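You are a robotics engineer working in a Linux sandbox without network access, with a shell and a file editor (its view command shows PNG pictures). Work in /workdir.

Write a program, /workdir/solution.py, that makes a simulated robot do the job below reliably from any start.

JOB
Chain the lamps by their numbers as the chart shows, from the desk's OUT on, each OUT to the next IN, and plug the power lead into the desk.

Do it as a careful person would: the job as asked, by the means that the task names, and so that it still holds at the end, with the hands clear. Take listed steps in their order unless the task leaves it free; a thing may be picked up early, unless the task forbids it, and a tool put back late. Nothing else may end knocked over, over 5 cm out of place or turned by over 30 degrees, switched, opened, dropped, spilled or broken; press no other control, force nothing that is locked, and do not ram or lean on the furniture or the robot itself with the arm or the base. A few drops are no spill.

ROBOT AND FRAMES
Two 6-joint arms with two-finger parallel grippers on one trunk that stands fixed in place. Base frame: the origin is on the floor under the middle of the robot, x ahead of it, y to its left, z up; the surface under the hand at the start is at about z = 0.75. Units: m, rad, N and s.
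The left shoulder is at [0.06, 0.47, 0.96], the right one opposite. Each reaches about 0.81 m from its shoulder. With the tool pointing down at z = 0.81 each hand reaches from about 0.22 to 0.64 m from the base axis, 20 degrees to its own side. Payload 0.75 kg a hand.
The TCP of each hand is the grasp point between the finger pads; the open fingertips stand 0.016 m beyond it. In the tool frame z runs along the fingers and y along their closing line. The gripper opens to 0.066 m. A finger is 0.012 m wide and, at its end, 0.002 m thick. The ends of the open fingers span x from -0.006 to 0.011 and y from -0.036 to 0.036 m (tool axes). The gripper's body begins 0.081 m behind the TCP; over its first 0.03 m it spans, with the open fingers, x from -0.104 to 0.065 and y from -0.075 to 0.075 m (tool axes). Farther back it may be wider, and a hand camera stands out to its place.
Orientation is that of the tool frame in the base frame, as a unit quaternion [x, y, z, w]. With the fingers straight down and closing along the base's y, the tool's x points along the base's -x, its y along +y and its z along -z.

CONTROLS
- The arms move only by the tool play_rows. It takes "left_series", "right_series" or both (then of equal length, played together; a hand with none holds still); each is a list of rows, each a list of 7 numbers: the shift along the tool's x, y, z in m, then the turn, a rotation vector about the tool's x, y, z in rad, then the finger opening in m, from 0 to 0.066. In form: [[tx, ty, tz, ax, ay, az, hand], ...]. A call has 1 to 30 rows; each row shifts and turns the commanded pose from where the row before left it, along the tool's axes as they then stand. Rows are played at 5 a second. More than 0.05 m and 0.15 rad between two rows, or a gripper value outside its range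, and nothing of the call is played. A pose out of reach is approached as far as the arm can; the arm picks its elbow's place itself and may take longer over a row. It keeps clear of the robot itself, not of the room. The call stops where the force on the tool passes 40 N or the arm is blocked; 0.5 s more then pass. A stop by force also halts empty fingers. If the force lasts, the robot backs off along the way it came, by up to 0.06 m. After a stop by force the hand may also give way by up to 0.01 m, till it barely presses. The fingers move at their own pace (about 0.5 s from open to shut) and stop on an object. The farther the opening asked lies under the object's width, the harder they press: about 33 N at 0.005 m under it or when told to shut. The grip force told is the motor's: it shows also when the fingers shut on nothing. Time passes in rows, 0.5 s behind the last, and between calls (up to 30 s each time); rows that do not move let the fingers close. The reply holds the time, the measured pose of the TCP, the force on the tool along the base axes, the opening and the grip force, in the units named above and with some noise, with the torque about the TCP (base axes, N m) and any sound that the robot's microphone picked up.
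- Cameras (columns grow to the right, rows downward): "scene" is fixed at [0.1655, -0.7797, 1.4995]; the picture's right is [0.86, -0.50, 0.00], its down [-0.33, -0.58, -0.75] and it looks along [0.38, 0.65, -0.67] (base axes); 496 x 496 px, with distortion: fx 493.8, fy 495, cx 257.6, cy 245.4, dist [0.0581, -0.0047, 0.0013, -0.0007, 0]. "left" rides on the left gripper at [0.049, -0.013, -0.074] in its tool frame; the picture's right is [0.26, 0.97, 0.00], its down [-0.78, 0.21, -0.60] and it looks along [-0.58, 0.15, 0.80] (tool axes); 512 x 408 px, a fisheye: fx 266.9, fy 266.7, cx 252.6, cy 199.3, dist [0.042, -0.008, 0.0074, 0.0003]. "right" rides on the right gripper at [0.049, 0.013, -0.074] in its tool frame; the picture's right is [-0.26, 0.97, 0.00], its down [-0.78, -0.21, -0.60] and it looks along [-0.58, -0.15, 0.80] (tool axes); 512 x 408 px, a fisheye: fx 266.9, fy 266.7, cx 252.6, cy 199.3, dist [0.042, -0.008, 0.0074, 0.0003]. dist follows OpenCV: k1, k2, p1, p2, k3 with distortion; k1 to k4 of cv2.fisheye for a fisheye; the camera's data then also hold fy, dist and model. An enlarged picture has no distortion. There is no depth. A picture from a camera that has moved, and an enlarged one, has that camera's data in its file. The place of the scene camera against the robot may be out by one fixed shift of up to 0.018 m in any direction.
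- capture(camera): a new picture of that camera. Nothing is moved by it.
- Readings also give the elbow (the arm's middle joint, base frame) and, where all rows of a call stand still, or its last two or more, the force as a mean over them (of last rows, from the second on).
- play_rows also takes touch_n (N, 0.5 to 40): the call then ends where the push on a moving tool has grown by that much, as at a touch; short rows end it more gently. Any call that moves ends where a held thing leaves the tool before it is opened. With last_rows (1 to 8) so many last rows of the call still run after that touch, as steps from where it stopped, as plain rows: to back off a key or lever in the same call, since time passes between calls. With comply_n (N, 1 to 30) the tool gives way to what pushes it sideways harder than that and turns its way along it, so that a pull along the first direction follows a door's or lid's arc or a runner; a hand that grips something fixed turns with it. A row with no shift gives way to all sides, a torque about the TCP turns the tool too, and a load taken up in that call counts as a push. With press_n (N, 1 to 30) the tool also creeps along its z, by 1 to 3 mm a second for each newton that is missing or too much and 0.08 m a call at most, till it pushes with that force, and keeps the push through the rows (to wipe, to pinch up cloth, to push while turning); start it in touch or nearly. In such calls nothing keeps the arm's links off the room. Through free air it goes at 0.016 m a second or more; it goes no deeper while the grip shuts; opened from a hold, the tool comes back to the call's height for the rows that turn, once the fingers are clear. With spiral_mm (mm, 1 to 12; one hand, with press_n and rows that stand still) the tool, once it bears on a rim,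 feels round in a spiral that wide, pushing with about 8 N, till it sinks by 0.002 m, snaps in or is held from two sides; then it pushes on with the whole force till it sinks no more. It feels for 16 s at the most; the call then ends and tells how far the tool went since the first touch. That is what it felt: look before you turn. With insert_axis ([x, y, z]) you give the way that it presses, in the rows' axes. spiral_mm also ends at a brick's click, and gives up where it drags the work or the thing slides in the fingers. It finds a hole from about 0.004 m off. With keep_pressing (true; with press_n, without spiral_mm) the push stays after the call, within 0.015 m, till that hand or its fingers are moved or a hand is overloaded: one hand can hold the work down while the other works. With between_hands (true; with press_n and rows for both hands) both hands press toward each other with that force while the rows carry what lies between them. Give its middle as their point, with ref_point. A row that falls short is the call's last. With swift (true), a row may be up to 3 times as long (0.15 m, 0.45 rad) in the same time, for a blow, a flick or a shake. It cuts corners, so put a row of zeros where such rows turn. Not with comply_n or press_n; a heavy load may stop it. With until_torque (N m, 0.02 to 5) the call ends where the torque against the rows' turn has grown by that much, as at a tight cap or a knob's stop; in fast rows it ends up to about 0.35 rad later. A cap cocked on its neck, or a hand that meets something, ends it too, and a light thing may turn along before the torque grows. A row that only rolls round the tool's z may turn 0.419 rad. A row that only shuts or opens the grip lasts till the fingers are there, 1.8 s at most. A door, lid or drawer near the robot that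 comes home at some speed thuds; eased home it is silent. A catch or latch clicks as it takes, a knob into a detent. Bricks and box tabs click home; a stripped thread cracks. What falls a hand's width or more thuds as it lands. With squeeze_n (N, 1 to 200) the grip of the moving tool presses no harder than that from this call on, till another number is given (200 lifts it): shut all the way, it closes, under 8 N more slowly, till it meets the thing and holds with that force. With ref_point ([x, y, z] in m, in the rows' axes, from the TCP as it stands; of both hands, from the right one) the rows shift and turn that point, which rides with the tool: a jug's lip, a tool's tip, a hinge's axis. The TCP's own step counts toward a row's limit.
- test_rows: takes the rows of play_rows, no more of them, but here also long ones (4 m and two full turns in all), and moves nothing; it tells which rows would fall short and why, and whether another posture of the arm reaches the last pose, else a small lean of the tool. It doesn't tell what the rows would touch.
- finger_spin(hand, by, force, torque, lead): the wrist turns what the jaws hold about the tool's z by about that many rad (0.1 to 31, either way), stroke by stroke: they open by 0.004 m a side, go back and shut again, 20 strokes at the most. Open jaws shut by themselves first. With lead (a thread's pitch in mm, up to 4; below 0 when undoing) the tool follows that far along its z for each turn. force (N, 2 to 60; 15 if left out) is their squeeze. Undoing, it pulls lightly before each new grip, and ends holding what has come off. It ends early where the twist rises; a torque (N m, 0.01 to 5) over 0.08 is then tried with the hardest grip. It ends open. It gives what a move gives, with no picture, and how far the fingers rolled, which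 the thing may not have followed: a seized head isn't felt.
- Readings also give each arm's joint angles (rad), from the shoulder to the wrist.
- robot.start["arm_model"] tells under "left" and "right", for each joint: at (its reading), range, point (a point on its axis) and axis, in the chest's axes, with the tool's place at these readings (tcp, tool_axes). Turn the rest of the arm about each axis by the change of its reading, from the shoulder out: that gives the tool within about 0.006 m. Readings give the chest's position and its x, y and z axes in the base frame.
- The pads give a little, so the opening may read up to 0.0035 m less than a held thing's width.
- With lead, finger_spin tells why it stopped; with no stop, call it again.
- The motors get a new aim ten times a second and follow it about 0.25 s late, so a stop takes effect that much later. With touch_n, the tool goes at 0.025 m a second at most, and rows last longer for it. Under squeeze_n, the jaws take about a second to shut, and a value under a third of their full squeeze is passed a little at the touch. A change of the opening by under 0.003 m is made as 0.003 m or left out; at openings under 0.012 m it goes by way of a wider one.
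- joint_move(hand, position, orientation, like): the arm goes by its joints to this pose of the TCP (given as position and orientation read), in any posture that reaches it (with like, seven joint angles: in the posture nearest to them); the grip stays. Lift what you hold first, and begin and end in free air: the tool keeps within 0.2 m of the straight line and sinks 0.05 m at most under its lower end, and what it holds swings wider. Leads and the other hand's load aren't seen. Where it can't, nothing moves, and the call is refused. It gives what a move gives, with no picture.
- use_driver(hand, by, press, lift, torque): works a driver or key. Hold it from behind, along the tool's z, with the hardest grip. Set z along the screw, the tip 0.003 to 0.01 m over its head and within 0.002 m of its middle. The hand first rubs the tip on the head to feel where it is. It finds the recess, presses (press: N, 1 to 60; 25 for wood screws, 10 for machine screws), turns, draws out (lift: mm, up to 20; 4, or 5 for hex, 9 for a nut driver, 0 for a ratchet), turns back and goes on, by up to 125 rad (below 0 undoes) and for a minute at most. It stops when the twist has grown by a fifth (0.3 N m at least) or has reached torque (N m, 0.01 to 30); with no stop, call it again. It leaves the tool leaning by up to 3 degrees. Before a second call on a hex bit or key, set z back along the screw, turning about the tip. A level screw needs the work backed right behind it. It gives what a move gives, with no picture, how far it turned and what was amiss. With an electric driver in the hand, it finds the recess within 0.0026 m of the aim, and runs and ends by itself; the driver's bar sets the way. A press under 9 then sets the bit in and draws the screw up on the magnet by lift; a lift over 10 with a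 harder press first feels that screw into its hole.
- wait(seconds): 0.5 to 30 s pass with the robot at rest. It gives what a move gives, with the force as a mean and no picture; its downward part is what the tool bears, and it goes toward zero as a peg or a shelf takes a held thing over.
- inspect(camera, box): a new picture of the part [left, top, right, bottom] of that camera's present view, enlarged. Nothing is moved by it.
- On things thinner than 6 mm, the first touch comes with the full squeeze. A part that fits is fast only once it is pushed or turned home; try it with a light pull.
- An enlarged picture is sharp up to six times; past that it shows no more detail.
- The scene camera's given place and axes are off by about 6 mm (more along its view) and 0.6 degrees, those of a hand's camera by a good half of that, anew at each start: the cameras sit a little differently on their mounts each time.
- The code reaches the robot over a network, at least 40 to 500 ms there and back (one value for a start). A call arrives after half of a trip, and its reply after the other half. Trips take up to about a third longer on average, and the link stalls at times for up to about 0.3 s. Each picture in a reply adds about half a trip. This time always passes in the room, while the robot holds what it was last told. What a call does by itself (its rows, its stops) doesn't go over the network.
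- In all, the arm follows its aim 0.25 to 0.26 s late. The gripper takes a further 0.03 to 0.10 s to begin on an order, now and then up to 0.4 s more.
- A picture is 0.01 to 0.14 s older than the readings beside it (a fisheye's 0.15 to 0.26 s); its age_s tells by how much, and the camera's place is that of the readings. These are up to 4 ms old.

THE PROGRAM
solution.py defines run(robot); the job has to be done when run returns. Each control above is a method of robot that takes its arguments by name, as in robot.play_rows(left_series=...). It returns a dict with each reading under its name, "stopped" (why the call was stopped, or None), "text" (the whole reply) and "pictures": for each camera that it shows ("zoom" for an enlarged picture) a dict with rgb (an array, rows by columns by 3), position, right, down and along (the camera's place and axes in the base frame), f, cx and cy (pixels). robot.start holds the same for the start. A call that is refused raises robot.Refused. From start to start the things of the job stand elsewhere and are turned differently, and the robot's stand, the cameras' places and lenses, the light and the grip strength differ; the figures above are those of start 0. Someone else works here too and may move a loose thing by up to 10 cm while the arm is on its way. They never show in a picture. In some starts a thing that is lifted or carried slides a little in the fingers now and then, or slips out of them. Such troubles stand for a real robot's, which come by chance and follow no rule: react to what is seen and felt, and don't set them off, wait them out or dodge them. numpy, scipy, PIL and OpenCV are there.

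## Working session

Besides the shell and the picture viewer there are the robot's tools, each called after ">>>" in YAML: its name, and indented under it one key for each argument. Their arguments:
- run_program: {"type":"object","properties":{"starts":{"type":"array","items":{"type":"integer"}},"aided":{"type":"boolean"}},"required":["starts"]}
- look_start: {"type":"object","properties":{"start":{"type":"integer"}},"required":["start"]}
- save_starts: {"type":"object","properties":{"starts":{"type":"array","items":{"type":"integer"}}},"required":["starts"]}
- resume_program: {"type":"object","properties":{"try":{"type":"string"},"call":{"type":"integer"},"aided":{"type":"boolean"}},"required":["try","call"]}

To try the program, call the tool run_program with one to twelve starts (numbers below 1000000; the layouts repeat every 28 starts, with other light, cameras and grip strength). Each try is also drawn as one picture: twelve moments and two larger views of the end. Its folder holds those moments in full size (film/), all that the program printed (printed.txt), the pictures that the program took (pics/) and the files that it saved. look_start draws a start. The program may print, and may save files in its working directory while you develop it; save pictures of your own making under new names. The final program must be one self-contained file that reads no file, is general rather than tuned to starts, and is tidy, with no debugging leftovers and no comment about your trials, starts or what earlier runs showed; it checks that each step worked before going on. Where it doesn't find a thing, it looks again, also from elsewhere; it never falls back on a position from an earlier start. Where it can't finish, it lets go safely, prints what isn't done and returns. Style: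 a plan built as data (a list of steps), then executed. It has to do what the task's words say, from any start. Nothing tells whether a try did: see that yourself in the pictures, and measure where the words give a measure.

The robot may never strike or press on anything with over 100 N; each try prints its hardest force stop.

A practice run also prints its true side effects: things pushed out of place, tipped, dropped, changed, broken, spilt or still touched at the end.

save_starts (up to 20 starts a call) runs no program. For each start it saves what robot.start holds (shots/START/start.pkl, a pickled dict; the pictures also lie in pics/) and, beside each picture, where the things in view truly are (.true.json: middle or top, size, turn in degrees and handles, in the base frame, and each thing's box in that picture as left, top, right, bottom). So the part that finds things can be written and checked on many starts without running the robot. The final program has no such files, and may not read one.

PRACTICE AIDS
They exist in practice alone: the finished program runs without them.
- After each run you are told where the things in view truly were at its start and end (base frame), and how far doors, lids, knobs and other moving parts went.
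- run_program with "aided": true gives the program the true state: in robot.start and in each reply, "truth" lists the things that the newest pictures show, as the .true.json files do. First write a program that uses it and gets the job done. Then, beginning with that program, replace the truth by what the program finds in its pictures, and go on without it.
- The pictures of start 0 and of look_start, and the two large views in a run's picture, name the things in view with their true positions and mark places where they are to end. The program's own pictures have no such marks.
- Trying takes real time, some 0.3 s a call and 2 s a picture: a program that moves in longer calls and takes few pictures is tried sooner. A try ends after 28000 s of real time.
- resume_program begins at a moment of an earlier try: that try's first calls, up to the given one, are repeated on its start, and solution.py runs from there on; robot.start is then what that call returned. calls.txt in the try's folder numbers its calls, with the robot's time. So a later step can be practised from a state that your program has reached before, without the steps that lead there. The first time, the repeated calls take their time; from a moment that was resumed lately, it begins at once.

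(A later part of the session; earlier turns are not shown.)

```bash
cd /workdir && ls && wc -l src/*.py dev.py && cat build.sh && cat src/a_base.py src/b_hand.py
```

```text
ba.py
ba2.py
ba3.py
ba_init.pkl
ba_out.pkl
bm.pkl
bm.py
bm_prep.py
build.sh
dev.py
e1.py
e10.py
e11.py
e12.py
e13.py
e14.py
e15.py
e16.py
e2.py
e3.py
e4.py
e5.py
e6.py
e7.py
e8.py
e9.py
exp.py
exp2.py
exp3.py
exp_ins.py
f1.py
f2.py
k1.py
k2.py
k3.py
k4.py
k5.py
kin.py
lib0.py
m1.py
m2.py
mont.py
off.py
p1.py
pics
pu.py
runs
s1.py
shots
solution.py
src
src_017
src_018
start0
t1.py
t10.py
t11.py
t12.py
t2.py
t3.py
t4.py
t5.py
t6.py
t7.py
t8.py
t9.py
tb.py
v
vw.py
  262 src/a_base.py
  237 src/b_hand.py
  311 src/c_rig.py
  288 src/d_plugs.py
  183 src/e_dock.py
  474 src/f_job.py
  104 dev.py
 1859 total
cd /workdir; cat src/*.py dev.py ${1:-exp.py} > solution.py; python3 -m pyflakes solution.py 2>/dev/null; python3 -c "import solution"; date
"""Chain the lamps from the desk's OUT by their numbers, then plug in the power lead.

Everything is found with the hand cameras. Lamps, plugs and fingertips are located by
fitting their known outlines to edges in the pictures. The lamps also serve as the gauge
on which each arm learns how far its true pose lies from its readings.
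"""
from copy import copy
from dataclasses import dataclass, field, replace
from itertools import product

import cv2
import numpy as np
from scipy.ndimage import gaussian_filter1d, map_coordinates
from scipy.optimize import linear_sum_assignment
from scipy.spatial.transform import Rotation

MM = 0.001
DEG = np.pi / 180
X, Y, Z = np.eye(3)
BENCH = 0.75
WIDE_OPEN = 66 * MM


class Failure(Exception):
    """A step didn't work; the message says why."""


# ---------------------------------------------------------------- geometry

def turn(vector):
    return cv2.Rodrigues(np.asarray(vector, float))[0]


def frame(position=(0, 0, 0), rotation=np.eye(3)):
    pose = np.eye(4)
    pose[:3, :3], pose[:3, 3] = rotation, position
    return pose


def motion(six):
    """The pose of a shift and a rotation vector."""
    return frame(six[:3], turn(six[3:]))


def inverse(pose):
    return frame(-pose[:3, :3].T @ pose[:3, 3], pose[:3, :3].T)


def between(first, second):
    """Shift and rotation vector from one pose to another, in the axes of the first."""
    pose = inverse(first) @ second
    return np.r_[pose[:3, 3], Rotation.from_matrix(pose[:3, :3]).as_rotvec()]


def place(pose, points):
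    return np.asarray(points) @ pose[:3, :3].T + pose[:3, 3]


def shifted(pose, shift):
    return frame(pose[:3, 3] + shift, pose[:3, :3])


def level(position, yaw=0.0):
    return frame(position, turn(Z * yaw))


def heading(pose):
    return np.arctan2(pose[1, 0], pose[0, 0])


def pointing(position, tilt, yaw=0.0):
    """A tool pose with the fingers down, leaning ahead by tilt, turned about z by yaw."""
    return frame(position, turn(Z * yaw) @ turn(-Y * tilt) @ np.diag([-1.0, 1.0, -1.0]))


def unit_vector(vector):
    return vector / np.linalg.norm(vector, axis=-1, keepdims=True)


def corners(low, high):
    return np.array(list(product(*zip(low, high))))


def lattice(*halves, step=1.0):
    """Points of a grid round the origin; its half sizes and its step are in millimetres."""
    return np.array(list(product(*[np.arange(-half, half + step / 2, step) for half in halves]))) * MM


def pierces(eye, points, low, high):
    """Which of the lines from the eye through the points pass through a box."""
    steps = (np.array([low, high])[:, None] - eye) / (points - eye + 1e-12)
    return steps.min(axis=0).max(axis=1) < steps.max(axis=0).min(axis=1)


# ---------------------------------------------------------------- pictures

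def sample(image, pixels):
    """Interpolated values of a one-channel image at pixels given as column, row."""
    return map_coordinates(image, [pixels[..., 1], pixels[..., 0]], order=1, mode="nearest")


class View:
    """A picture with the pose of its camera and of the tool that carries it."""

    def __init__(self, picture):
        self.rgb = np.asarray(picture["rgb"], np.float32)
        self.grey = self.rgb.mean(axis=2)
        self.size = np.array(self.grey.shape[::-1])
        self.focal = np.array([picture["f"], picture.get("fy", picture["f"])])
        self.centre = np.array([picture["cx"], picture["cy"]])
        self.fisheye = np.array(picture["dist"]) if picture.get("model") == "fisheye" else None
        axes = np.column_stack([picture[name] for name in ("right", "down", "along")])
        self.pose = frame(picture["position"], Rotation.from_matrix(axes).as_matrix())
        self.joints = self.tool = self.blocked = None

    @property
    def eye(self):
        return self.pose[:3, 3]

    def project(self, points):
        local = place(inverse(self.pose), points)
        across, depth = local[..., :2], local[..., 2:]
        if self.fisheye is None:
            return across / np.maximum(depth, MM) * self.focal + self.centre
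        radius = np.maximum(np.linalg.norm(across, axis=-1, keepdims=True), 1e-9)
        angle = np.arctan2(radius, depth)
        bent = angle * np.polyval(np.r_[self.fisheye[::-1], 1], angle ** 2)
        return across / radius * bent * self.focal + self.centre

    def on_level(self, pixels, height):
        """Where the rays through these pixels meet a level plane."""
        across = (np.asarray(pixels, float) - self.centre) / self.focal
        if self.fisheye is not None:
            across = cv2.fisheye.undistortPoints(across[None], np.eye(3), self.fisheye)[0]
        rays = np.c_[across, np.ones(len(across))] @ self.pose[:3, :3].T
        return self.eye + rays * ((height - self.eye[2]) / np.minimum(rays[:, 2:], -1e-3))

    def shows(self, pixels, border=4):
        """Which pixels lie in the picture and not behind a finger."""
        inside = np.all((pixels > border) & (pixels < self.size - 1 - border), axis=-1)
        return inside & (sample(self.blocked, pixels) == 0)

    def outline(self, points):
        """Mask of the convex body that has these corners."""
        mask = np.zeros(self.grey.shape, np.uint8)
        pixels = np.clip(self.project(points), -4000, 4000)
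        cv2.fillConvexPoly(mask, cv2.convexHull(np.round(pixels).astype(np.int32)), 1)
        return mask


# ---------------------------------------------------------------- fitting outlines to edges
# An outline is an array with one row for each sample: its point, the edge's direction
# there, the direction in which the image's value is to fall, and 1 if any change will do.

def segment(start, end, falling, count, span=0.75):
    start, end = np.asarray(start, float), np.asarray(end, float)
    shares = 0.5 + np.linspace(-span, span, count)[:, None] / 2
    rest = np.r_[unit_vector(end - start), falling, 0]
    return np.c_[start + (end - start) * shares, np.tile(rest, (count, 1))]


def rectangle(centre, first, second, sign=1, count=5):
    """A rectangle with these half sides, bright inside (sign 1) or dark inside (-1)."""
    sides = ((first, second), (-first, second), (second, first), (-second, first))
    return np.vstack([segment(centre + out - along, centre + out + along,
                              sign * unit_vector(out), count) for out, along in sides])


def edge_normals(view, pose, edges):
    """Pixels of an outline's samples, their normals, and the pixels a millimetre along these."""
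    pixels = view.project(place(pose, edges[:, :3]))
    tangent = view.project(place(pose, edges[:, :3] + edges[:, 3:6] * MM)) - pixels
    falling = view.project(place(pose, edges[:, :3] + edges[:, 6:9] * MM)) - pixels
    normals = unit_vector(np.c_[-tangent[:, 1], tangent[:, 0]] + 1e-12)
    scale = np.sum(normals * falling, axis=1)
    return pixels, normals * np.sign(scale)[:, None], np.abs(scale)


def find_edges(view, image, pixels, normals, any_change, reach, least):
    """The steepest fall of the image along each normal, and whether it is a clear one."""
    extent = np.ceil(reach.max()) + 3
    offsets = np.arange(-extent, extent + 0.1, 0.5)
    lines = pixels[:, None] + normals[:, None] * offsets[:, None]

    def falls(layer):
        return -2 * gaussian_filter1d(sample(layer, lines), 1.6, axis=1, order=1)

    fall = falls(image)
    if any_change.any():
        change = np.linalg.norm([falls(view.rgb[..., layer]) for layer in range(3)], axis=0) / 1.5
        fall[any_change] = change[any_change]
    nearness = 1 - 0.3 * (offsets / reach[:, None]) ** 2
    best = np.where(np.abs(offsets) <= reach[:, None], fall * nearness, -1e3).argmax(axis=1)
    before, peak, after = (fall[np.arange(len(best)), best + step] for step in (-1, 0, 1))
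    bend = np.minimum(before - 2 * peak + after, -1e-6)
    found = offsets[best] + 0.5 * np.clip(0.5 * (before - after) / bend, -1, 1)
    clear = (peak > least) & (peak >= before - 0.3) & (peak >= after - 0.3)
    return pixels + normals * found[:, None], clear


def best_shift(view, image, pose, edges, shifts, depth=1.5 * MM, enough=50, toll=0.0):
    """The pose, among some shifted ones, whose outline shows most contrast, and that contrast.

    Each millimetre of shift costs the toll.
    """
    points = place(pose, edges[:, :3])[None] + shifts[:, None]
    across = edges[:, 6:9] @ pose[:3, :3].T * depth
    high, low = view.project(points - across), view.project(points + across)
    contrast = sample(image, high) - sample(image, low)
    if edges[:, 9].any():
        change = [sample(layer, high) - sample(layer, low) for layer in view.rgb.transpose(2, 0, 1)]
        contrast = np.where(edges[:, 9], np.linalg.norm(change, axis=0) / 1.5, contrast)
    contrast = np.clip(contrast / enough, -1, 1) * (view.shows(high) & view.shows(low))
    scores = contrast.mean(axis=1) - toll * np.linalg.norm(shifts, axis=1) / MM
    return shifted(pose, shifts[scores.argmax()]), scores.max()


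@dataclass
class Fit:
    pose: np.ndarray
    agreeing: np.ndarray    # which samples lie on an edge
    visible: np.ndarray     # which samples the picture could show
    weights: np.ndarray     # the picture alone asks for weights @ between(pose, x) = target
    target: np.ndarray

    @property
    def share(self):
        return self.agreeing.sum() / max(self.visible.sum(), 1)


def fit_outline(view, image, pose, outline, spread, reaches, prior=None, least=4.0):
    """Refine a pose till outline(pose) lies on the image's edges.

    spread gives the standard deviations round the prior pose, along and about its axes;
    reaches gives, round by round, how many millimetres off an edge is looked for.
    """
    prior = pose if prior is None else prior
    stiffness = np.diag(1 / np.asarray(spread, float))
    for reach in reaches:
        edges = outline(pose)
        pixels, normals, scale = edge_normals(view, pose, edges)
        visible = view.shows(pixels) & (scale > 0.25)
        window = np.clip(scale * reach, 1.5, 40)
        found, clear = find_edges(view, image, pixels, normals, edges[:, 9] > 0, window, least)
        noise = np.maximum(0.6, 0.2 * scale)
        for _ in range(3):
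            points = edges[:, :3]
            pixels = view.project(place(pose, points))
            miss = np.sum((found - pixels) * normals, axis=1)
            slope = np.column_stack([
                np.sum((view.project(place(pose, points + axis * 1e-5)) - pixels) * normals, axis=1)
                for axis in (X, Y, Z)]) / 1e-5
            trust = (visible & clear) / (1 + (miss / (0.4 * window)) ** 2) / noise
            rows = np.c_[slope, np.cross(points, slope)] * trust[:, None]
            change = np.linalg.lstsq(np.vstack([rows, stiffness]),
                                     np.r_[miss * trust, -stiffness @ between(prior, pose)],
                                     rcond=None)[0]
            pose = pose @ motion(change)
    basis, weights = np.linalg.qr(rows)
    agreeing = visible & clear & (np.abs(miss) < np.maximum(1.0, 0.5 * scale))
    return Fit(pose, agreeing, visible, weights, basis.T @ (miss * trust - rows @ change))


# ---------------------------------------------------------------- a hand and its arm

MOVING_JOINTS = [0, 1, 3, 4, 5, 6]
FINGER_END = 16 * MM
FINGER_SPAN = (-1.1 * MM, 9.2 * MM)     # along the tool's x, at the finger's end
FINGER_TAPER = (-0.19, 0.23, 0.34)      # growth ahead, behind and outward, up from its end
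FINGER_SPLAY = 0.1                      # how its inner face draws back, up from its end
GRIPPER_HULL = np.vstack([corners((-23, -75, -111), (23, 75, -81)),        # the fingers' rail
                          corners((-104, -25, -125), (-60, 25, -81)),      # the bracket ahead
                          corners((35, -28, -95), (65, 28, -62))]) * MM    # the camera
# How far a joint's aim may lie from the joint before friction lets it move: middle, half width.
SLACK_MIDDLE = np.array([0.0, -8.0, 3.8, -2.0, -3.0, 0.0]) * 1e-3
SLACK_HALF = np.array([2.5, 14.3, 7.3, 2.5, 3.5, 2.0]) * 1e-3
JOINT_STIFFNESS = np.array([65.0, 250.0, 350.0, 48.0, 150.0, 15.0])     # N m a radian
LONGEST_LAG = 74 * MM       # the arm counts as blocked when its aim leads by more


def finger_outline(opening):
    (ahead, behind), (lead, trail, flare) = FINGER_SPAN, FINGER_TAPER
    parts = []
    for side in (1, -1):
        front = np.array([ahead, side * opening / 2, FINGER_END])
        back = np.array([behind, side * opening / 2, FINGER_END])
        parts += [segment(front, back, -Z, 6, 0.6),
                  segment(front, front + np.array([lead, 0, -1]) * 24 * MM, side * Y, 8),
                  segment(back, back + np.array([trail, side * flare, -1]) * 24 * MM, -X, 8)]
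    return np.vstack(parts)


def finger_body(opening, side, length, margin):
    """Corners of a finger's sections from its end up, grown by a margin."""
    (ahead, behind), (lead, trail, flare) = FINGER_SPAN, FINGER_TAPER
    sections = []
    for up in np.linspace(0, length, 6):
        low = (ahead + lead * up - margin, opening / 2 + FINGER_SPLAY * up - margin,
               FINGER_END - up)
        high = (behind + trail * up + margin, opening / 2 + flare * up + margin,
                FINGER_END - up + margin)
        sections.append(corners(low, high) * (1, side, 1))
    return np.vstack(sections)


class Hand:
    """One arm. Its methods take and give true poses, as far as it has learnt them."""

    def __init__(self, robot, name):
        self.robot, self.name = robot, name
        self.side = 1 if name == "left" else -1
        start, model = robot.start, robot.start["arm_model"][name]
        chest = frame(start["chest position"], np.array(start["chest axes"]).T)
        self.rest = np.array(model["at"])[MOVING_JOINTS]
        self.limits = np.array(model["range"])[MOVING_JOINTS].T
        self.pivots = place(chest, np.array(model["point"])[MOVING_JOINTS])
        self.axes = unit_vector(np.array(model["axis"])[MOVING_JOINTS]) @ chest[:3, :3].T
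        axes = Rotation.from_matrix(np.array(model["tool_axes"]).T).as_matrix()
        self.rest_pose = chest @ frame(model["tcp"], axes)
        self.camera_view = View(start["pictures"][name])
        self.given_mount = inverse(self.rest_pose) @ self.camera_view.pose
        self.mount = self.given_mount
        self.errors = np.zeros(15)      # joint offsets, tool offset, shift of the arm's foot
        self.aim = self.rest_pose       # the commanded pose
        self.drift = np.zeros(3)        # what a slow approach has learnt to add to the aim
        self.opening = WIDE_OPEN
        self.heard_snap = False
        self.note(start)

    # -- kinematics

    def chain(self, joints):
        """The tool's pose as the motors tell it, and its Jacobian."""
        pose, axes, pivots = np.eye(4), [], []
        for axis, pivot, angle in zip(self.axes, self.pivots, joints - self.rest):
            axes.append(pose[:3, :3] @ axis)
            pivots.append(place(pose, pivot))
            rotation = turn(axis * angle)
            pose = pose @ frame(pivot - rotation @ pivot, rotation)
        pose = pose @ self.rest_pose
        return pose, np.vstack([np.cross(axes, pose[:3, 3] - pivots).T, np.transpose(axes)])

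    def solve(self, pose, joints):
        """Joint angles near the given ones at which the motors tell this pose."""
        for _ in range(40):
            reached, jacobian = self.chain(joints)
            miss = (between(reached, pose).reshape(2, 3) @ reached[:3, :3].T).ravel()
            if np.abs(miss).max() < 1e-5:
                break
            change = np.linalg.solve(jacobian.T @ jacobian + 1e-5 * np.eye(6), jacobian.T @ miss)
            joints = joints + change / max(1.0, np.abs(change).max() / 0.3)
        return joints

    def true_pose(self, joints, errors=None):
        errors = self.errors if errors is None else errors
        return shifted(self.chain(joints + errors[:6])[0] @ motion(errors[6:12]), errors[12:])

    def true_joints(self, pose, joints):
        bare = shifted(pose, -self.errors[12:]) @ inverse(motion(self.errors[6:12]))
        return self.solve(bare, joints + self.errors[:6]) - self.errors[:6]

    @property
    def pose(self):
        return self.true_pose(self.joints)

    def ease(self, pose):
        """How well the arm works at a pose: 1 freely, 0 stretched or with its wrist straight."""
        ahead, aside = pose[:2, 3] - self.pivots[0, :2]
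        swing = -self.side * np.arctan2(aside, ahead)
        joints = self.true_joints(pose, np.array([swing, 0.3, 1.6, 0.0, 0.8, swing]))
        if np.abs(between(self.true_pose(joints), pose)).max() > MM:
            return -1.0
        elbow, roll, bend = joints[2:5]
        to_limits = np.min([joints - self.limits[0], self.limits[1] - joints])
        return min(1.0, (elbow - 0.4) / 0.7, (bend - 0.1) / 0.2, (1.5 - abs(roll)) / 0.4,
                   to_limits / 0.25)

    def note(self, reply):
        """Take in the readings of a reply."""
        rotation = Rotation.from_quat(reply[f"{self.name}_orientation"]).as_matrix()
        self.joints = self.solve(frame(reply[f"{self.name}_position"], rotation),
                                 np.array(reply[f"{self.name}_joint angles"])[MOVING_JOINTS])
        self.gap = reply[f"{self.name}_finger_gap"]
        self.force = np.array(reply[f"{self.name}_contact_force"])
        self.heard_snap |= "snap" in str(reply.get("heard"))

    # -- moving

    def rows_to(self, aims, pace):
        """Rows that lead the aim along straight lines through these poses."""
        rows = []
        for aim in aims:
            whole = between(self.aim, aim)
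            count = int(max(1, np.ceil(np.linalg.norm(whole[:3]) / pace),
                            np.ceil(np.linalg.norm(whole[3:]) / 0.12)))
            rows += [[*(turn(-whole[3:] * index / count) @ whole[:3] / count),
                      *(whole[3:] / count), self.opening] for index in range(count)]
            self.aim = aim
        return rows

    def play(self, rows):
        """Play rows; tells why they fell short or were stopped, or None."""
        for first in range(0, len(rows), 30):
            series = [[float(value) for value in row] for row in rows[first:first + 30]]
            reply = self.robot.play_rows(**{f"{self.name}_series": series})
            self.note(reply)
            if reply["stopped"] or "out of reach" in reply["text"]:
                self.aim = self.chain(self.joints)[0]
                return reply["stopped"] or "out of reach"
        return None

    @staticmethod
    def lead(goal, start):
        """Joint aims that bring the joints from start to goal against their friction."""
        return goal + SLACK_MIDDLE + SLACK_HALF * np.tanh((goal - start) / 1.2e-3)

    def move(self, *poses, pace=0.04):
        """Go through the poses along straight lines."""
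        aims, joints, last = [], self.joints, self.pose
        for pose in poses:
            whole = between(last, pose)
            for share in np.linspace(0.2, 1, 5):
                before, joints = joints, self.true_joints(last @ motion(whole * share), joints)
            aims.append(self.chain(self.lead(joints, before))[0])
            last = pose
        self.drift = np.zeros(3)
        stopped = self.play(self.rows_to(aims, pace))
        if stopped:
            raise Failure(f"the {self.name} arm didn't arrive ({stopped})")

    def aim_for(self, pose, force=None, point=None):
        """The aim at which the tool rests at a pose, pushing with a force at a point."""
        goal = self.true_joints(pose, self.joints)
        if force is None:
            return shifted(self.chain(self.lead(goal, self.joints))[0], self.drift)
        start = self.true_joints(shifted(pose, -0.01 * unit_vector(force)), goal)
        torques = self.chain(goal)[1].T @ np.r_[force, np.cross(point - pose[:3, 3], force)]
        return shifted(self.chain(self.lead(goal, start) + torques / JOINT_STIFFNESS)[0], self.drift)

    def glide(self, pose, learn=0.0):
        """A slow, short step; a share of what it misses by is added to the next ones."""
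        stopped = self.play(self.rows_to([self.aim_for(pose)], 6 * MM))
        if stopped:
            raise Failure(f"the {self.name} arm didn't arrive ({stopped})")
        self.drift = self.drift + learn * np.clip(pose[:3, 3] - self.pose[:3, 3], -8 * MM, 8 * MM)

    def press(self, pose, contact, force):
        """Push along the x of a contact's frame, and partly sideways if the aim would lead too far."""
        for share in np.arange(0, 0.71, 0.05):
            push = force * (contact[:3, 0] - share * self.side * contact[:3, 1])
            aim = self.aim_for(pose, push, contact[:3, 3])
            if np.linalg.norm(between(self.chain(self.joints)[0], aim)[:3]) < LONGEST_LAG:
                break
        return self.play(self.rows_to([aim], 6 * MM))

    def relax(self):
        """Stop pushing, without moving."""
        self.play(self.rows_to([self.chain(self.joints + SLACK_MIDDLE)[0]], 10 * MM))

    def grip(self, opening):
        self.opening = opening
        self.play([[0, 0, 0, 0, 0, 0, opening]])

    # -- seeing

    def look(self, point=None, half=110):
        """A whole picture, or an enlarged one of the part round a point."""
        if point is None:
            view = View(self.robot.capture(camera=self.name)["pictures"][self.name])
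        else:
            self.camera_view.pose = self.pose @ self.mount
            middle = np.clip(self.camera_view.project(point), half, self.camera_view.size - half)
            box = [int(value) for value in (*(middle - half), *(middle + half))]
            view = View(self.robot.inspect(camera=self.name, box=box)["pictures"]["zoom"])
        self.joints = view.joints = self.solve(view.pose @ inverse(self.given_mount), self.joints)
        self.locate(view)
        view.blocked = self.finger_mask(view, 1) | self.finger_mask(view, -1)
        return view

    def finger_mask(self, view, side):
        return view.outline(place(view.tool, finger_body(self.gap, side, 70 * MM, 0.7 * MM)))

    def locate(self, view):
        view.tool = self.true_pose(view.joints)
        view.pose = view.tool @ self.mount

    def find_fingers(self):
        """Measure where the camera truly sits against the fingers; tells whether it worked."""
        view = self.look(place(self.pose, (4 * MM, 0, 8 * MM)), half=135)
        view.blocked[:] = 0
        image, edges = 1.5 * np.minimum(view.rgb.max(axis=2), 110), finger_outline(self.gap)
        shifts = lattice(8, 8, 12) @ view.tool[:3, :3].T
        rough = best_shift(view, image, view.tool, edges, shifts, depth=MM)[0]
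        fit = fit_outline(view, image, rough, lambda _: edges, [3 * MM] * 3 + [0.2 * DEG] * 3,
                          (1.5, 1, 0.6), prior=view.tool)
        if fit.share > 0.7:
            self.mount = inverse(fit.pose) @ view.pose
        return fit.share > 0.7
```

```bash
cd /workdir && cat src/e_dock.py
```

```text
# ---------------------------------------------------------------- holding a plug and pushing it home

# Between these readings the fingers hold a plug by top and bottom, by its sides, or askew.
HELD_GAPS = np.array([13.0, 14.9, 17.5, 23.5]) * MM
HELD_SPREAD = np.r_[2.5 * MM, MM, 2.5 * MM, 1.5 * DEG, 4 * DEG, 1.5 * DEG]
STAND_OFF = 30 * MM
# Force, pitch and yaw of each push; the wiggles free a plug that has wedged.
PUSHES = ((12, 0, 0), (14, 0, 0), (16, 0, 0), (19, 0, 0), (22, 0, 0), (22, 0, 4), (22, 0, -4),
          (22, -4, 0), (25, 0, 0), (25, 0, 7), (25, 0, -7), (25, -4, 0), (28, 0, 0))
HARDEST_READING = 35        # the robot backs off by itself a little above this force
NUDGES = np.array([(0, 0), (0, 0), (0, 0.9), (0, -0.9), (0.8, 0), (-0.8, 0), (0, 1.8),
                   (0, -1.8)]) * MM


@dataclass(frozen=True)
class Grasp:
    """How a hand takes a plug by its sides."""
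    hand: Hand
    tilt: float                 # how far the fingers lean towards the plug's tip
    skew: float = 0.0           # a turn against the plug, which the shutting fingers take out
    along: float = -17 * MM     # where on the body the fingers end
    snug: bool = False          # less open and higher up, to miss cords beside the plug

    @property
    def opening(self):
        return (25 + 14 * abs(np.sin(self.skew)) if self.snug else 34) * MM

    @property
    def pose(self):
        """The tool's pose in the plug's frame."""
        height = ((-1.0 if self.snug else -4.8) + 5.15 * np.sin(self.tilt)) * MM
        return (pointing((self.along, 0, height), self.tilt, self.skew)
                @ frame((-np.mean(FINGER_SPAN), 0, -FINGER_END)))

    @property
    def shut(self):
        """The grasp once the fingers have turned the plug their way."""
        return replace(self, skew=np.pi * round(self.skew / np.pi))


class Hold:
    """A plug in a hand."""

    def __init__(self, grasp, plug):
        self.grasp, self.hand, self.plug = grasp.shut, grasp.hand, plug
        pinched = place(inverse(self.hand.pose) @ plug.pose, X * grasp.along) * (1, 0, 1)
        # The plug's pose in the tool's frame.
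        self.seat = frame(pinched, self.grasp.pose[:3, :3].T) @ frame(-X * grasp.along)
        self.covered = False
        self.check()

    @property
    def pose(self):
        return self.hand.pose @ self.seat

    @property
    def on_its_side(self):
        return self.hand.gap < HELD_GAPS[1]

    @property
    def by_its_sides(self):
        return HELD_GAPS[1] <= self.hand.gap < HELD_GAPS[2]

    def tool_for(self, plug_pose):
        return plug_pose @ inverse(self.seat)

    def check(self):
        if not HELD_GAPS[0] < self.hand.gap < HELD_GAPS[-1]:
            raise Failure(f"the fingers don't hold the {self.plug.colour} plug")

    def fit(self, view, search, with_tip):
        plug = self.plug
        plug.pose = view.tool @ self.seat
        if plug.colour == POWER:
            plug.shift(view, search, with_tip)
            return plug.refine(view, HELD_SPREAD * 0.6, (1.5, 1, 0.6, 0.5), with_tip=with_tip)
        plug.shift(view, search)
        rough = plug.pose
        plug.refine(view, HELD_SPREAD, (1.5, 1))
        return plug.refine(view, HELD_SPREAD, (0.8, 0.5, 0.4), rough, with_tip=with_tip,
                           any_change=True)

    def look(self, with_tip=True):
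        """Measure how the plug sits in the fingers; gives the picture with the plug masked."""
        self.check()
        plug = self.plug
        view = self.hand.look(place(self.pose, -X * 2 * MM), half=95)
        fingers = view.blocked
        if plug.colour != POWER:    # a coloured plug stands out against the farther finger
            view.blocked = self.hand.finger_mask(view, np.sign(self.hand.mount[1, 3]))
        view.blocked = view.blocked | other_cords(view, plug.colour, HUES)
        seen = self.fit(view, (6, 1, 1), with_tip)
        if not seen or plug.quality < 0.7:
            plug.pose = view.tool @ self.seat
            self.seat = inverse(view.tool) @ plug.search_slid(view, self.grasp.along)
            seen = self.fit(view, (2, 1, 1), with_tip)
        if not seen:
            raise Failure(f"the {plug.colour} plug isn't seen in the fingers")
        self.seat = inverse(view.tool) @ plug.pose
        self.covered = plug.is_covered(view, self.grasp.along - 4 * MM)
        view.blocked = fingers
        plug.hide(view)
        return view


class Docking:
    """Leads a held plug into a socket, by pictures that show both."""

    def __init__(self, hold, socket):
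        self.hold, self.hand, self.socket = hold, hold.hand, socket
        self.mouth = socket.pose
        self.length = hold.plug.tip[1, 0]
        self.hand.heard_snap = False

    @property
    def tip(self):
        """Where the plug's tip is, from the middle of the socket's mouth."""
        return place(inverse(self.mouth) @ self.hold.pose, X * self.length)

    def tool_at(self, depth, across=(0, 0), lean=(0, 0, 0)):
        tip = self.mouth @ frame((depth, *across), turn(lean))
        return self.hold.tool_for(tip @ frame(-X * self.length))

    def observe(self, search=3, with_tip=True):
        """Measure the plug and the socket anew; tells whether the socket was seen."""
        view = self.hold.look(with_tip)
        edges = self.socket.outline(10)
        edges[:, :3] -= self.socket.centre
        rough = best_shift(view, view.grey, self.mouth, edges,
                           lattice(search, search, 0, step=0.5), depth=0.7 * MM)[0]
        spread = np.r_[3 * MM, 3 * MM, MM if search < 5 else 2 * MM, [0.3 * DEG] * 3]
        fit = fit_outline(view, view.grey, rough, lambda _: edges, spread, (1, 0.6, 0.5))
        seen = fit.share > 0.6 and fit.agreeing.sum() >= 12
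        if seen:
            self.mouth = frame(fit.pose[:3, 3], self.mouth[:3, :3])
        return seen

    def press(self, depth, across, force, lean=(0, 0, 0)):
        contact = self.mouth @ frame((depth - 4 * MM, *across))
        return self.hand.press(self.tool_at(depth, across, lean), contact, force)

    def line_up(self, across):
        """Bring the tip close before the mouth, each joint moving the way it will go on."""
        for depth, learn in ((-15, 0.9), (-10, 0.6)):
            self.hand.glide(self.tool_at(depth * MM, across), learn)
        for depth in (-6, -4.5, -3.5, -3.5):
            self.hand.glide(self.tool_at(depth * MM, across), 0.5)
            self.observe(with_tip=not self.socket.round)
            if np.abs(self.tip[1:] - across).max() < MM:
                break

    def try_entry(self, across):
        """Press lightly; tells whether the tip has gone into the mouth."""
        self.hand.glide(self.tool_at(-MM, across))
        for depth, force in ((1, 2), (2, 5)):
            self.press(depth * MM, across, force)
        self.observe(search=4, with_tip=False)
        for force in (8, 10):
            self.press(self.tip[0] + 2 * MM, self.tip[1:], force)
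        return self.tip[0] > MM

    def enter(self):
        """Set the tip into the mouth; after a miss it draws back and tries a little beside."""
        for across in NUDGES:
            self.hand.glide(self.tool_at(-STAND_OFF))
            if not self.observe(search=14):
                raise Failure("the socket isn't seen past the plug")
            self.line_up(across)
            if self.try_entry(across):
                self.socket.unit.pose[:2, 3] += (self.mouth - self.socket.pose)[:2, 3]
                return
            self.press(self.tip[0] - 4 * MM, self.tip[1:], -3)
        raise Failure("the plug doesn't go into the socket")

    def push_home(self):
        """Push harder and harder; tells whether the plug has clicked."""
        for force, *lean in PUSHES:
            if self.hand.heard_snap or np.linalg.norm(self.hand.force) > HARDEST_READING:
                break
            if self.press(self.tip[0] + 2 * MM, self.tip[1:], force, np.r_[0, lean] * DEG):
                break
        return self.hand.heard_snap
```

```bash
cd /workdir && cat src/f_job.py
```

```text
# ---------------------------------------------------------------- the job

# Tilts and skews of a grasp, the most wanted first. A steeper hand would meet a lamp's head.
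DOCKING_TILTS = np.array([18, 22, 26, 30, 35]) * DEG
CARRYING_TILTS = np.array([18, 8, 0, 26, 35]) * DEG
SKEWS = np.array([0, 22, -22]) * DEG
TRAVEL_HEIGHT = 0.82
CORD_SWING = 0.11       # the length over which a cord bends when its plug is moved aside
TIPPING_ROLL = 54 * DEG
SLIDING_PUSHES = (2, 5, 8, 11, 13, 15, *[17] * 10)
FLUSH = 2 * MM          # how far a plug that has clicked may seem to stand out
ATTEMPTS = 12


@dataclass
class Step:
    """Put a plug of some colour into a socket."""
    title: str
    socket: Socket
    colour: str
    side: int = 0       # of two loose plugs: 1 for the left one, -1 for the right one


def easiest(options, ease):
    """The first option that is easy, or else the least hard one, with its ease."""
    best = (None, -np.inf)
    for option in options:
        value = ease(option)
        if value > best[1]:
            best = (option, value)
        if value >= 1:
            break
    return best


class Job:
    def __init__(self, robot):
        self.hands = [Hand(robot, "left"), Hand(robot, "right")]
        self.rig = Rig(self.hands)
        self.working = None     # the hand that is over the bench
        self.last_seen = {}     # for each colour, about where its loose plugs lay
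        self.plan = []

    # -- getting about

    def travel(self, hand, pose, pace=0.04):
        """Go to a pose, clear of all that lies on the bench, with the other hand out of the way."""
        if self.working not in (None, hand):
            self.park(self.working)
        self.working = hand
        ends = [shifted(end, Z * (TRAVEL_HEIGHT - end[2, 3]))
                for end in (hand.pose, pose) if end[2, 3] < TRAVEL_HEIGHT]
        hand.move(*ends, pose, pace=pace)

    def park(self, hand):
        self.working = None
        self.travel(hand, pointing((0.30, 0.40 * hand.side, 1.0), 0))
        self.working = None

    def hand_at(self, y):
        return self.hands[0] if y > 0 else self.hands[1]

    def view_from(self, hand, position, tilt, *part):
        """A picture from about this place, as far as the arm takes it with ease."""
        options = [pointing(position + Y * hand.side * aside, tilt + lean * DEG)
                   for aside in (0, 0.04, 0.08, 0.12) for lean in (0, -10, 10, -20)]
        hand.opening = WIDE_OPEN
        self.travel(hand, easiest(options, lambda pose: hand.ease(pose) + 0.3)[0])
        return hand.look(*part)

    # -- finding the lamps and the desk

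    def find_fingers(self, hand):
        for x, y in ((0.27, 0.16), (0.25, 0.30), (0.30, 0.08), (0.22, 0.22)):
            self.travel(hand, pointing((x, y * hand.side, 0.95), 0))
            if hand.find_fingers():
                return
        raise Failure(f"the {hand.name} camera doesn't show its fingers")

    def find_row(self, hand):
        """About how far ahead the lamps' fronts stand."""
        if self.rig.units:
            return self.rig.front
        for x, y in ((0.36, 0.12), (0.36, 0.32), (0.42, 0.10), (0.30, 0.10)):
            view = self.view_from(hand, np.array([x, y * hand.side, 1.02]), 30 * DEG)
            labels = label_places(view)
            if labels:
                return np.median(labels, axis=0)[0] - LABEL_CENTRE[0]
        raise Failure("no lamp is seen")

    def scan_row(self, hand, back, height, first):
        """Pass along the hand's half of the row till nothing more is to be found there."""
        front = self.find_row(hand)
        for y in hand.side * np.arange(first, 0.62, 0.11):
            view = self.view_from(hand, np.array([front - back, y, height]), 30 * DEG)
            self.rig.sight_lamps(hand, view)
            if self.rig.lamps and not self.rig.desk:
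                self.rig.sight_desk(hand, view)
            outermost = max((unit.pose[1, 3] * hand.side for unit in self.rig.units), default=0)
            if y * hand.side > outermost + (0.05 if self.rig.desk else 0.2):
                break

    def survey(self):
        for hand in self.hands:
            self.park(hand)
        for back, height, first in ((0.07, 0.89, 0.03), (0.085, 0.90, 0.08), (0.055, 0.91, 0.05)):
            for hand in self.hands:
                if hand.mount is hand.given_mount:
                    self.find_fingers(hand)
                self.scan_row(hand, back, height, first)
            if len(self.rig.lamps) == LAMP_COUNT and self.rig.desk:
                return
        raise Failure(f"{len(self.rig.lamps)} lamps and {'a' if self.rig.desk else 'no'} desk are seen")

    def sweep(self, count):
        """The y's from which the bench before the whole row is overlooked."""
        ys = [socket.pose[1, 3] for socket in self.rig.sockets]
        return np.linspace(min(ys) + 0.02, max(ys) + 0.02, count)

    def calibrate(self):
        """See the row once more, with the arms about as they are when they take plugs."""
        for y in self.sweep(6):
            hand = self.hand_at(y)
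            view = self.view_from(hand, np.array([self.rig.front - 0.11, y, 0.92]), 0)
            self.rig.sight_again(hand, view)
        self.rig.note_gaps()

    # -- finding plugs

    def overlook(self, x, y, height=1.0):
        """The map of the bench round a place."""
        middle = np.array([min(x, self.rig.front - 0.105), y, BENCH])
        view = self.view_from(self.hand_at(y), np.array([middle[0] - 0.055, y, height]), 8 * DEG,
                              middle, 120)
        for socket in self.rig.sockets:
            if socket.lead:
                Plug(socket.lead, socket.pose).hide(view)
        return Overview(view, self.rig.front)

    def find_leads(self):
        """Note where each lead lies."""
        found = {}
        for back, count in ((0.10, 5), (0.21, 5), (0.13, 8)):
            for y in self.sweep(count)[::-1]:
                overview = self.overlook(self.rig.front - back, y)
                for plug in (plug for colour in LEAD_COLOURS for plug in overview.plugs(colour)):
                    if plug.quality > 0.6:
                        found.setdefault(plug.colour, []).append(plug.middle[:2])
            if len(found) >= LAMP_COUNT:
                self.last_seen = {colour: np.median(at, axis=0) for colour, at in found.items()}
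                return
        raise Failure(f"only {len(found)} leads are seen")

    def find_plugs(self, step, overview):
        """The loose plugs of a step's lead, each with the map that shows it."""
        taken = sum(socket.lead == step.colour for socket in self.rig.sockets)
        wanted = 1 if step.colour == POWER else 2 - taken
        x, y = self.last_seen.get(step.colour, step.socket.pose[:2, 3] + (-0.1, 0.06))
        places = [(x, y), (x - 0.06, y + 0.07, 0.96), (x - 0.06, y - 0.07, 0.96)]
        places += [(self.rig.front - back, along) for back in (0.10, 0.21)
                   for along in sorted(self.sweep(5), key=lambda along: abs(along - y))]
        found = []
        for index, position in enumerate([None, *places]):
            overview = self.overlook(*position) if position else overview
            for plug in overview.plugs(step.colour):
                found = [entry for entry in found
                         if np.linalg.norm(entry[0].middle - plug.middle) > 22 * MM]
                if not position and abs(plug.middle[1] - overview.view.eye[1]) > 0.1:
                    continue
                found.append((plug, overview))
            found.sort(key=lambda entry: -entry[0].quality)
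            clear = sum(plug.quality > 0.65 for plug, _ in found)
            if clear >= wanted or (found and index >= (3 if clear else 8)):
                found = found[:wanted]
                self.last_seen[step.colour] = np.mean([plug.middle[:2] for plug, _ in found], axis=0)
                return found
        raise Failure(f"no loose {step.colour} plug is seen")

    def find_plug(self, step, overview, side):
        """Of a lead's two plugs, the one that leaves its cord uncrossed."""
        found = self.find_plugs(step, overview)
        leftward = sum(plug.lying[:3, 1] for plug, _ in found) + 0.5 * Y
        return max(found, key=lambda entry: side * leftward @ entry[0].middle)

    # -- choosing how to take a plug and where to put it

    def grasp_ease(self, grasp, plug_pose):
        tool = plug_pose @ grasp.pose
        if self.rig.clearance(tool, grasp.opening) < 2 * MM:
            return -1.0
        return grasp.hand.ease(tool) + 0.3

    @staticmethod
    def dock_ease(grasp, socket):
        return min(grasp.hand.ease(socket.pose @ frame(-X * back) @ grasp.shut.pose)
                   for back in (0, STAND_OFF + 10 * MM))

    def best_docker(self, socket):
        return easiest((Grasp(*way) for way in product(self.hands, DOCKING_TILTS)),
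                       lambda grasp: self.dock_ease(grasp, socket))[0]

    def grasps(self, plug, overview, attempt, tilts, skews):
        """The ways to take a plug, with the fingers where least lies in their way."""
        clutter = overview.clutter(plug)

        def in_the_way(along, half):
            zone = lattice(9, half, 0, step=1.5) + X * (along - 2 * MM)
            return overview.at(clutter, place(plug.lying, zone)).mean()

        along, snug = Grasp.along, in_the_way(Grasp.along, 24) > 0.03 or attempt % 4 == 3
        if snug:
            alongs = np.roll([-17 * MM, -24 * MM, -10 * MM], -(attempt // 2))
            along = min(alongs, key=lambda at: in_the_way(at, 12) - 0.03 * (at == alongs[0]))
        return [Grasp(hand, tilt, skew, along, snug)
                for skew in skews for hand in self.hands for tilt in tilts]

    def docking_grasp(self, plug, overview, socket, attempt):
        """A grasp that takes the plug from where it lies right into the socket, or None."""
        grasps = self.grasps(plug, overview, attempt, DOCKING_TILTS, SKEWS)
        docking = {grasp: self.dock_ease(grasp, socket) for grasp in grasps if not grasp.skew}
        grasp, ease = easiest(grasps, lambda grasp: min(
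            docking[grasp.shut], self.grasp_ease(grasp, plug.lying)) - 0.3 * abs(grasp.skew))
        return grasp if ease > min(0.6 - 0.04 * attempt, max(docking.values()) - 0.2) else None

    def free_spot(self, plug, overview, ease, roll=0.0):
        """A near place, free and with ease(place) good, where the plug's cord will let it lie."""
        anchor = place(plug.lying, -X * (CORD_SWING + 16 * MM))
        middles = plug.middle + lattice(140, 200, 0, step=10)
        middles = middles[np.linalg.norm(middles - anchor, axis=1) > 0.8 * CORD_SWING]
        yaws = np.arctan2(*(middles - anchor)[:, 1::-1].T)
        spots = np.array([level((*middle[:2], BENCH + BODY[1, 2]), yaw) @ frame(-BODY.mean(axis=0))
                          for middle, yaw in zip(middles, yaws)])
        spine = np.array([[ahead * MM, 0, 0, 1] for ahead in (6, -8, -17, -28)])
        points = (spots @ spine.T).transpose(0, 2, 1)[..., :3]
        free = cv2.distanceTransform((overview.clutter(plug) == 0).astype(np.uint8), cv2.DIST_L2, 3)
        room = np.minimum(overview.at(free * overview.CELL, points), self.rig.front - points[..., 0])
        cost = (np.linalg.norm(middles - plug.middle, axis=1) + 0.03 * np.abs(yaws)
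                + 400 * np.mean(np.maximum(24 * MM - room, 0) ** 2, axis=1)
                + 0.05 * (1 - overview.at(overview.shown, points).mean(axis=1)))
        pending = [step for step in self.plan if not step.socket.lead]
        earlier = pending[:[step.colour for step in pending].index(plug.colour)]
        for socket in self.rig.sockets:
            if socket.lead or socket in [step.socket for step in earlier]:
                urgent = socket.lead or socket is earlier[0].socket
                cost += (12 if urgent else 3) * socket.intrusion(spots)
        rolled = frame(Z * 13 * MM, turn(X * roll)) if roll else np.eye(4)
        return easiest((spots[index] @ rolled for index in np.argsort(cost)), ease)

    # -- taking and putting down

    def take(self, grasp, plug):
        """Shut the fingers on a plug, leading them by pictures."""
        hand = grasp.hand
        hand.opening = grasp.opening
        self.travel(hand, shifted(plug.lying @ frame(-X * 12 * MM), Z * 30 * MM) @ grasp.pose)
        if not plug.follow(hand.look(plug.middle, half=100), 12):
            raise Failure(f"the {plug.colour} plug isn't where it was seen")
        for height, learn in ((20, 0.9), (12, 0.6), (0, 0)):
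            hand.glide(shifted(plug.lying @ grasp.pose, Z * height * MM), learn)
        if not plug.follow(hand.look(plug.middle, half=90), 5):
            raise Failure(f"the {plug.colour} plug isn't between the fingers")
        hand.grip(0.0)
        return Hold(grasp, plug)

    def pick_up(self, grasp, plug):
        """Take a plug and lift it a little, drawing it from under a cord that lies across it."""
        hold, hand = self.take(grasp, plug), grasp.hand
        backward = -plug.lying[:3, 0]
        near_row = np.clip(plug.pose[0, 3] - self.rig.front + 35 * MM, 0, 25 * MM)
        hand.move(shifted(hand.pose, Z * 22 * MM + backward * near_row), pace=0.015)
        if hold.by_its_sides:
            hold.look()
        if hold.covered:
            hand.move(shifted(hand.pose, backward * 30 * MM), pace=0.015)
            hold.look()
        return hold

    def let_go(self, hand):
        """Open the fingers without a jerk and take them up and back."""
        hand.relax()
        hand.grip(max(26 * MM, hand.opening))
        hand.move(shifted(hand.pose, (-8 * MM, 0, 40 * MM)), pace=0.015)

    def put_down(self, hold, spot):
        hand, above = hold.hand, hold.tool_for(shifted(spot, Z * 18 * MM))
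        if np.linalg.norm(above[:2, 3] - hand.pose[:2, 3]) < 60 * MM and hold.covered:
            hand.move(above, pace=0.015)
        else:
            self.travel(hand, above, pace=0.025)
        for height, learn in ((7, 0.8), (1, 0)):
            hand.glide(hold.tool_for(shifted(spot, Z * height * MM)), learn)
        self.let_go(hand)
        self.last_seen[hold.plug.colour] = spot[:2, 3]

    def lay_free(self, hold, plug, overview):
        """Put a plug that is covered or didn't lie flat down nearby, free and flat."""
        rolls, least = ((TIPPING_ROLL, -TIPPING_ROLL), 0) if hold.on_its_side else ((0,), 35 * MM)

        def ease(spot):
            far_enough = np.linalg.norm(spot[:2, 3] - plug.pose[:2, 3]) >= least
            return self.grasp_ease(hold.grasp, spot) + 0.3 if far_enough else -1

        spots = [self.free_spot(plug, overview, ease, roll) for roll in rolls]
        self.put_down(hold, max(spots, key=lambda found: min(found[1], 1) - np.linalg.norm(
            found[0][:3, 3] - plug.middle))[0])

    def set_aside(self, plug, overview, attempt, onward=lambda spot: 1):
        """Move a plug to a free place at which onward(place) is good."""
        grasps = self.grasps(plug, overview, attempt, CARRYING_TILTS, (*SKEWS, np.pi))
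        grasp, ease = easiest(grasps, lambda grasp: self.grasp_ease(grasp, plug.lying))
        if ease < 0.3:
            raise Failure(f"the {plug.colour} plug is out of reach")

        def ease_at(spot):
            there = onward(spot)
            return there if there < 0.3 else min(there, self.grasp_ease(grasp.shut, spot) + 0.3)

        spot, ease = self.free_spot(plug, overview, ease_at)
        if ease < 0.3:
            raise Failure(f"there is no place for the {plug.colour} plug")
        self.put_down(self.pick_up(grasp, copy(plug)), spot)

    # -- one step

    def slide_back(self, socket):
        """Slide a socket's unit against the rail by its middle; a plug's push would turn it."""
        face = level(socket.unit.pose[:3, 3] + Z * (SOCKET_HEIGHT + 6 * MM), self.rig.yaw)
        ways = (Grasp(*way, along=-4.6 * MM) for way in product(self.hands, DOCKING_TILTS[2:]))
        grasp = easiest(ways, lambda way: min(way.hand.ease(face @ frame(X * ahead) @ way.pose)
                                              for ahead in (-25 * MM, 15 * MM)))[0]
        hand, depth = grasp.hand, -2 * MM
        hand.opening = 12 * MM
        self.travel(hand, face @ frame(-X * 25 * MM) @ grasp.pose)
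        for back, learn in ((14, 0.9), (7, 0.6), (2, 0)):
            hand.glide(face @ frame(-X * back * MM) @ grasp.pose, learn)
        for force in SLIDING_PUSHES:
            contact = face @ frame(X * (depth + 2 * MM))
            stopped = hand.press(contact @ grasp.pose, contact, force)
            before, depth = depth, between(face, hand.pose @ inverse(grasp.pose))[0]
            if stopped or (force == SLIDING_PUSHES[-1] and depth < before + MM):
                break
        hand.relax()
        hand.move(shifted(hand.pose, (-15 * MM, 0, 10 * MM)), pace=0.015)
        socket.unit.pose = level(socket.unit.pose[:3, 3] + X * max(depth - 2 * MM, 0), self.rig.yaw)
        socket.unit.backed = socket.unit.follow(self.look_at(socket, 0)) is not None

    def plug_in_the_way(self, step, overview):
        """A loose plug of another lead that this step's plug or cord would come to lie on."""
        waiting = {other.colour for other in self.plan if not other.socket.lead} - {step.colour}
        return next((plug for colour in sorted(waiting) for plug in overview.plugs(colour)
                     if plug.quality > 0.6 and step.socket.intrusion(plug.lying) > 3 * MM), None)

    def connect(self, step, attempt):
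        """One round of a step: it clears the way, brings the plug within reach or plugs it in."""
        socket = step.socket
        if not socket.unit.backed:
            self.slide_back(socket)
        overview = self.overlook(*socket.pose[:2, 3])
        obstacle = attempt < 5 and self.plug_in_the_way(step, overview)
        if obstacle:
            return self.set_aside(obstacle, overview, attempt)
        plug, overview = self.find_plug(step, overview, step.side * (-1 if attempt > 8 else 1))
        grasp = self.docking_grasp(plug, overview, socket, attempt)
        if not grasp:
            docker = self.best_docker(socket)
            return self.set_aside(plug, overview, attempt,
                                  lambda spot: self.grasp_ease(docker, spot))
        hold = self.pick_up(grasp, copy(plug))
        if hold.covered or not hold.by_its_sides:
            return self.lay_free(hold, plug, overview)
        docking = Docking(hold, socket)
        try:
            self.travel(hold.hand, docking.tool_at(-STAND_OFF - 15 * MM, (0, 10 * MM)), pace=0.025)
            docking.enter()
        except Failure:
            if hold.hand.gap > 5 * MM:
                hold.hand.glide(shifted(hold.hand.pose, -X * 20 * MM))
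                self.put_down(hold, plug.lying)
                socket.unit.follow(self.look_at(socket, 0))
            raise
        socket.lead = plug.colour
        socket.unit.backed = socket.clicked = docking.push_home()
        return self.let_go(hold.hand)

    def look_at(self, socket, aside):
        """A near picture of a socket and the rest of its unit."""
        hand = self.hand_at(socket.pose[1, 3])
        options = [pointing(place(socket.pose, (-back, aside, 0.06 + abs(aside))), tilt)
                   for back in (0.02, 0.04) for tilt in DOCKING_TILTS]
        hand.opening = WIDE_OPEN
        self.travel(hand, easiest(options, lambda pose: hand.ease(pose) + 0.4)[0])
        return hand.look(place(socket.pose, (0, -socket.offset / 2, 5 * MM)), half=110)

    def is_home(self, step):
        """Whether the step's plug sits right in its socket; one that stands out is pushed again."""
        socket, standing_out = step.socket, []
        for aside in (0, -socket.offset / 2, socket.offset / 2):
            view, plug = self.look_at(socket, aside), Plug(step.colour, socket.pose)
            seen, rest = plug.follow(view, 10), copy(view)
            if seen:
                plug.hide(rest)
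            unit_pose = socket.unit.follow(rest)
            if unit_pose is not None and socket.looks_empty(rest):
                socket.lead = None
                return False
            if seen and unit_pose is not None:
                standing_out.append((plug.standing_out(view, unit_pose @ frame(socket.centre)), plug))
                if standing_out[-1][0] < (FLUSH if socket.clicked else FLUSH / 2):
                    return True
        if socket.clicked and len(standing_out) < 2:
            print(f"{step.title}: the plug has clicked, but isn't seen clearly")
            return True
        if not standing_out:
            socket.lead = None
            return False
        gap, plug = min(standing_out, key=lambda entry: entry[0])
        docking = Docking(self.take(self.best_docker(socket), plug), socket)
        docking.observe(with_tip=False)
        socket.clicked = docking.push_home() or (socket.clicked and gap < 1.5 * FLUSH)
        self.let_go(docking.hand)
        return socket.clicked

    def carry_out(self, step):
        for attempt in range(ATTEMPTS):
            try:
                if not step.socket.lead:
                    self.connect(step, attempt)
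                if step.socket.lead and self.is_home(step):
                    return
            except Failure as failure:
                print(f"{step.title}: {failure}")
                if self.working:
                    self.let_go(self.working)
        raise Failure(f"{step.title} couldn't be plugged")

    def make_plan(self):
        """The steps in the chart's order, each link with the lead that lies nearest to it."""
        desk = self.rig.desk
        chain = [("the desk's OUT", next(socket for socket in desk.sockets if not socket.round))]
        for number, lamp in enumerate(self.rig.numbered_lamps(), 1):
            inlet, outlet = (lamp.sockets[index] for index in np.argsort(lamp.lettering))
            chain += [(f"lamp {number}'s IN", inlet), (f"lamp {number}'s OUT", outlet)]
        links = list(zip(chain[0::2], chain[1::2]))
        middles = np.array([(start[1].pose[1, 3] + end[1].pose[1, 3]) / 2 for start, end in links])
        colours = list(self.last_seen)
        apart = middles[:, None] - np.array([self.last_seen[colour][1] for colour in colours])
        steps = []
        for (start, end), lead in zip(links, linear_sum_assignment(apart ** 2)[1]):
            side = int(np.sign(start[1].pose[1, 3] - end[1].pose[1, 3]))
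            steps += [Step(*start, colours[lead], side), Step(*end, colours[lead], -side)]
        power = next(socket for socket in desk.sockets if socket.round)
        # A step that is already done is only checked: so the chain is gone over before the power,
        # and the plug beside the power's once more after it.
        return steps + steps[::-1] + [Step("the desk's power socket", power, POWER), steps[0]]


def run(robot):
    job = Job(robot)
    try:
        job.survey()
        job.calibrate()
        job.find_leads()
        job.plan = job.make_plan()
        for step in job.plan:
            job.carry_out(step)
    except (Failure, robot.Refused) as failure:
        undone = dict.fromkeys(step.title for step in job.plan if not step.socket.lead)
        print(f"Stopped: {failure}. Not plugged: {', '.join(undone) or 'any socket'}.")
    for hand in job.hands:
        try:
            job.park(hand)
        except (Failure, robot.Refused) as failure:
            print(f"The {hand.name} hand isn't parked: {failure}.")
```

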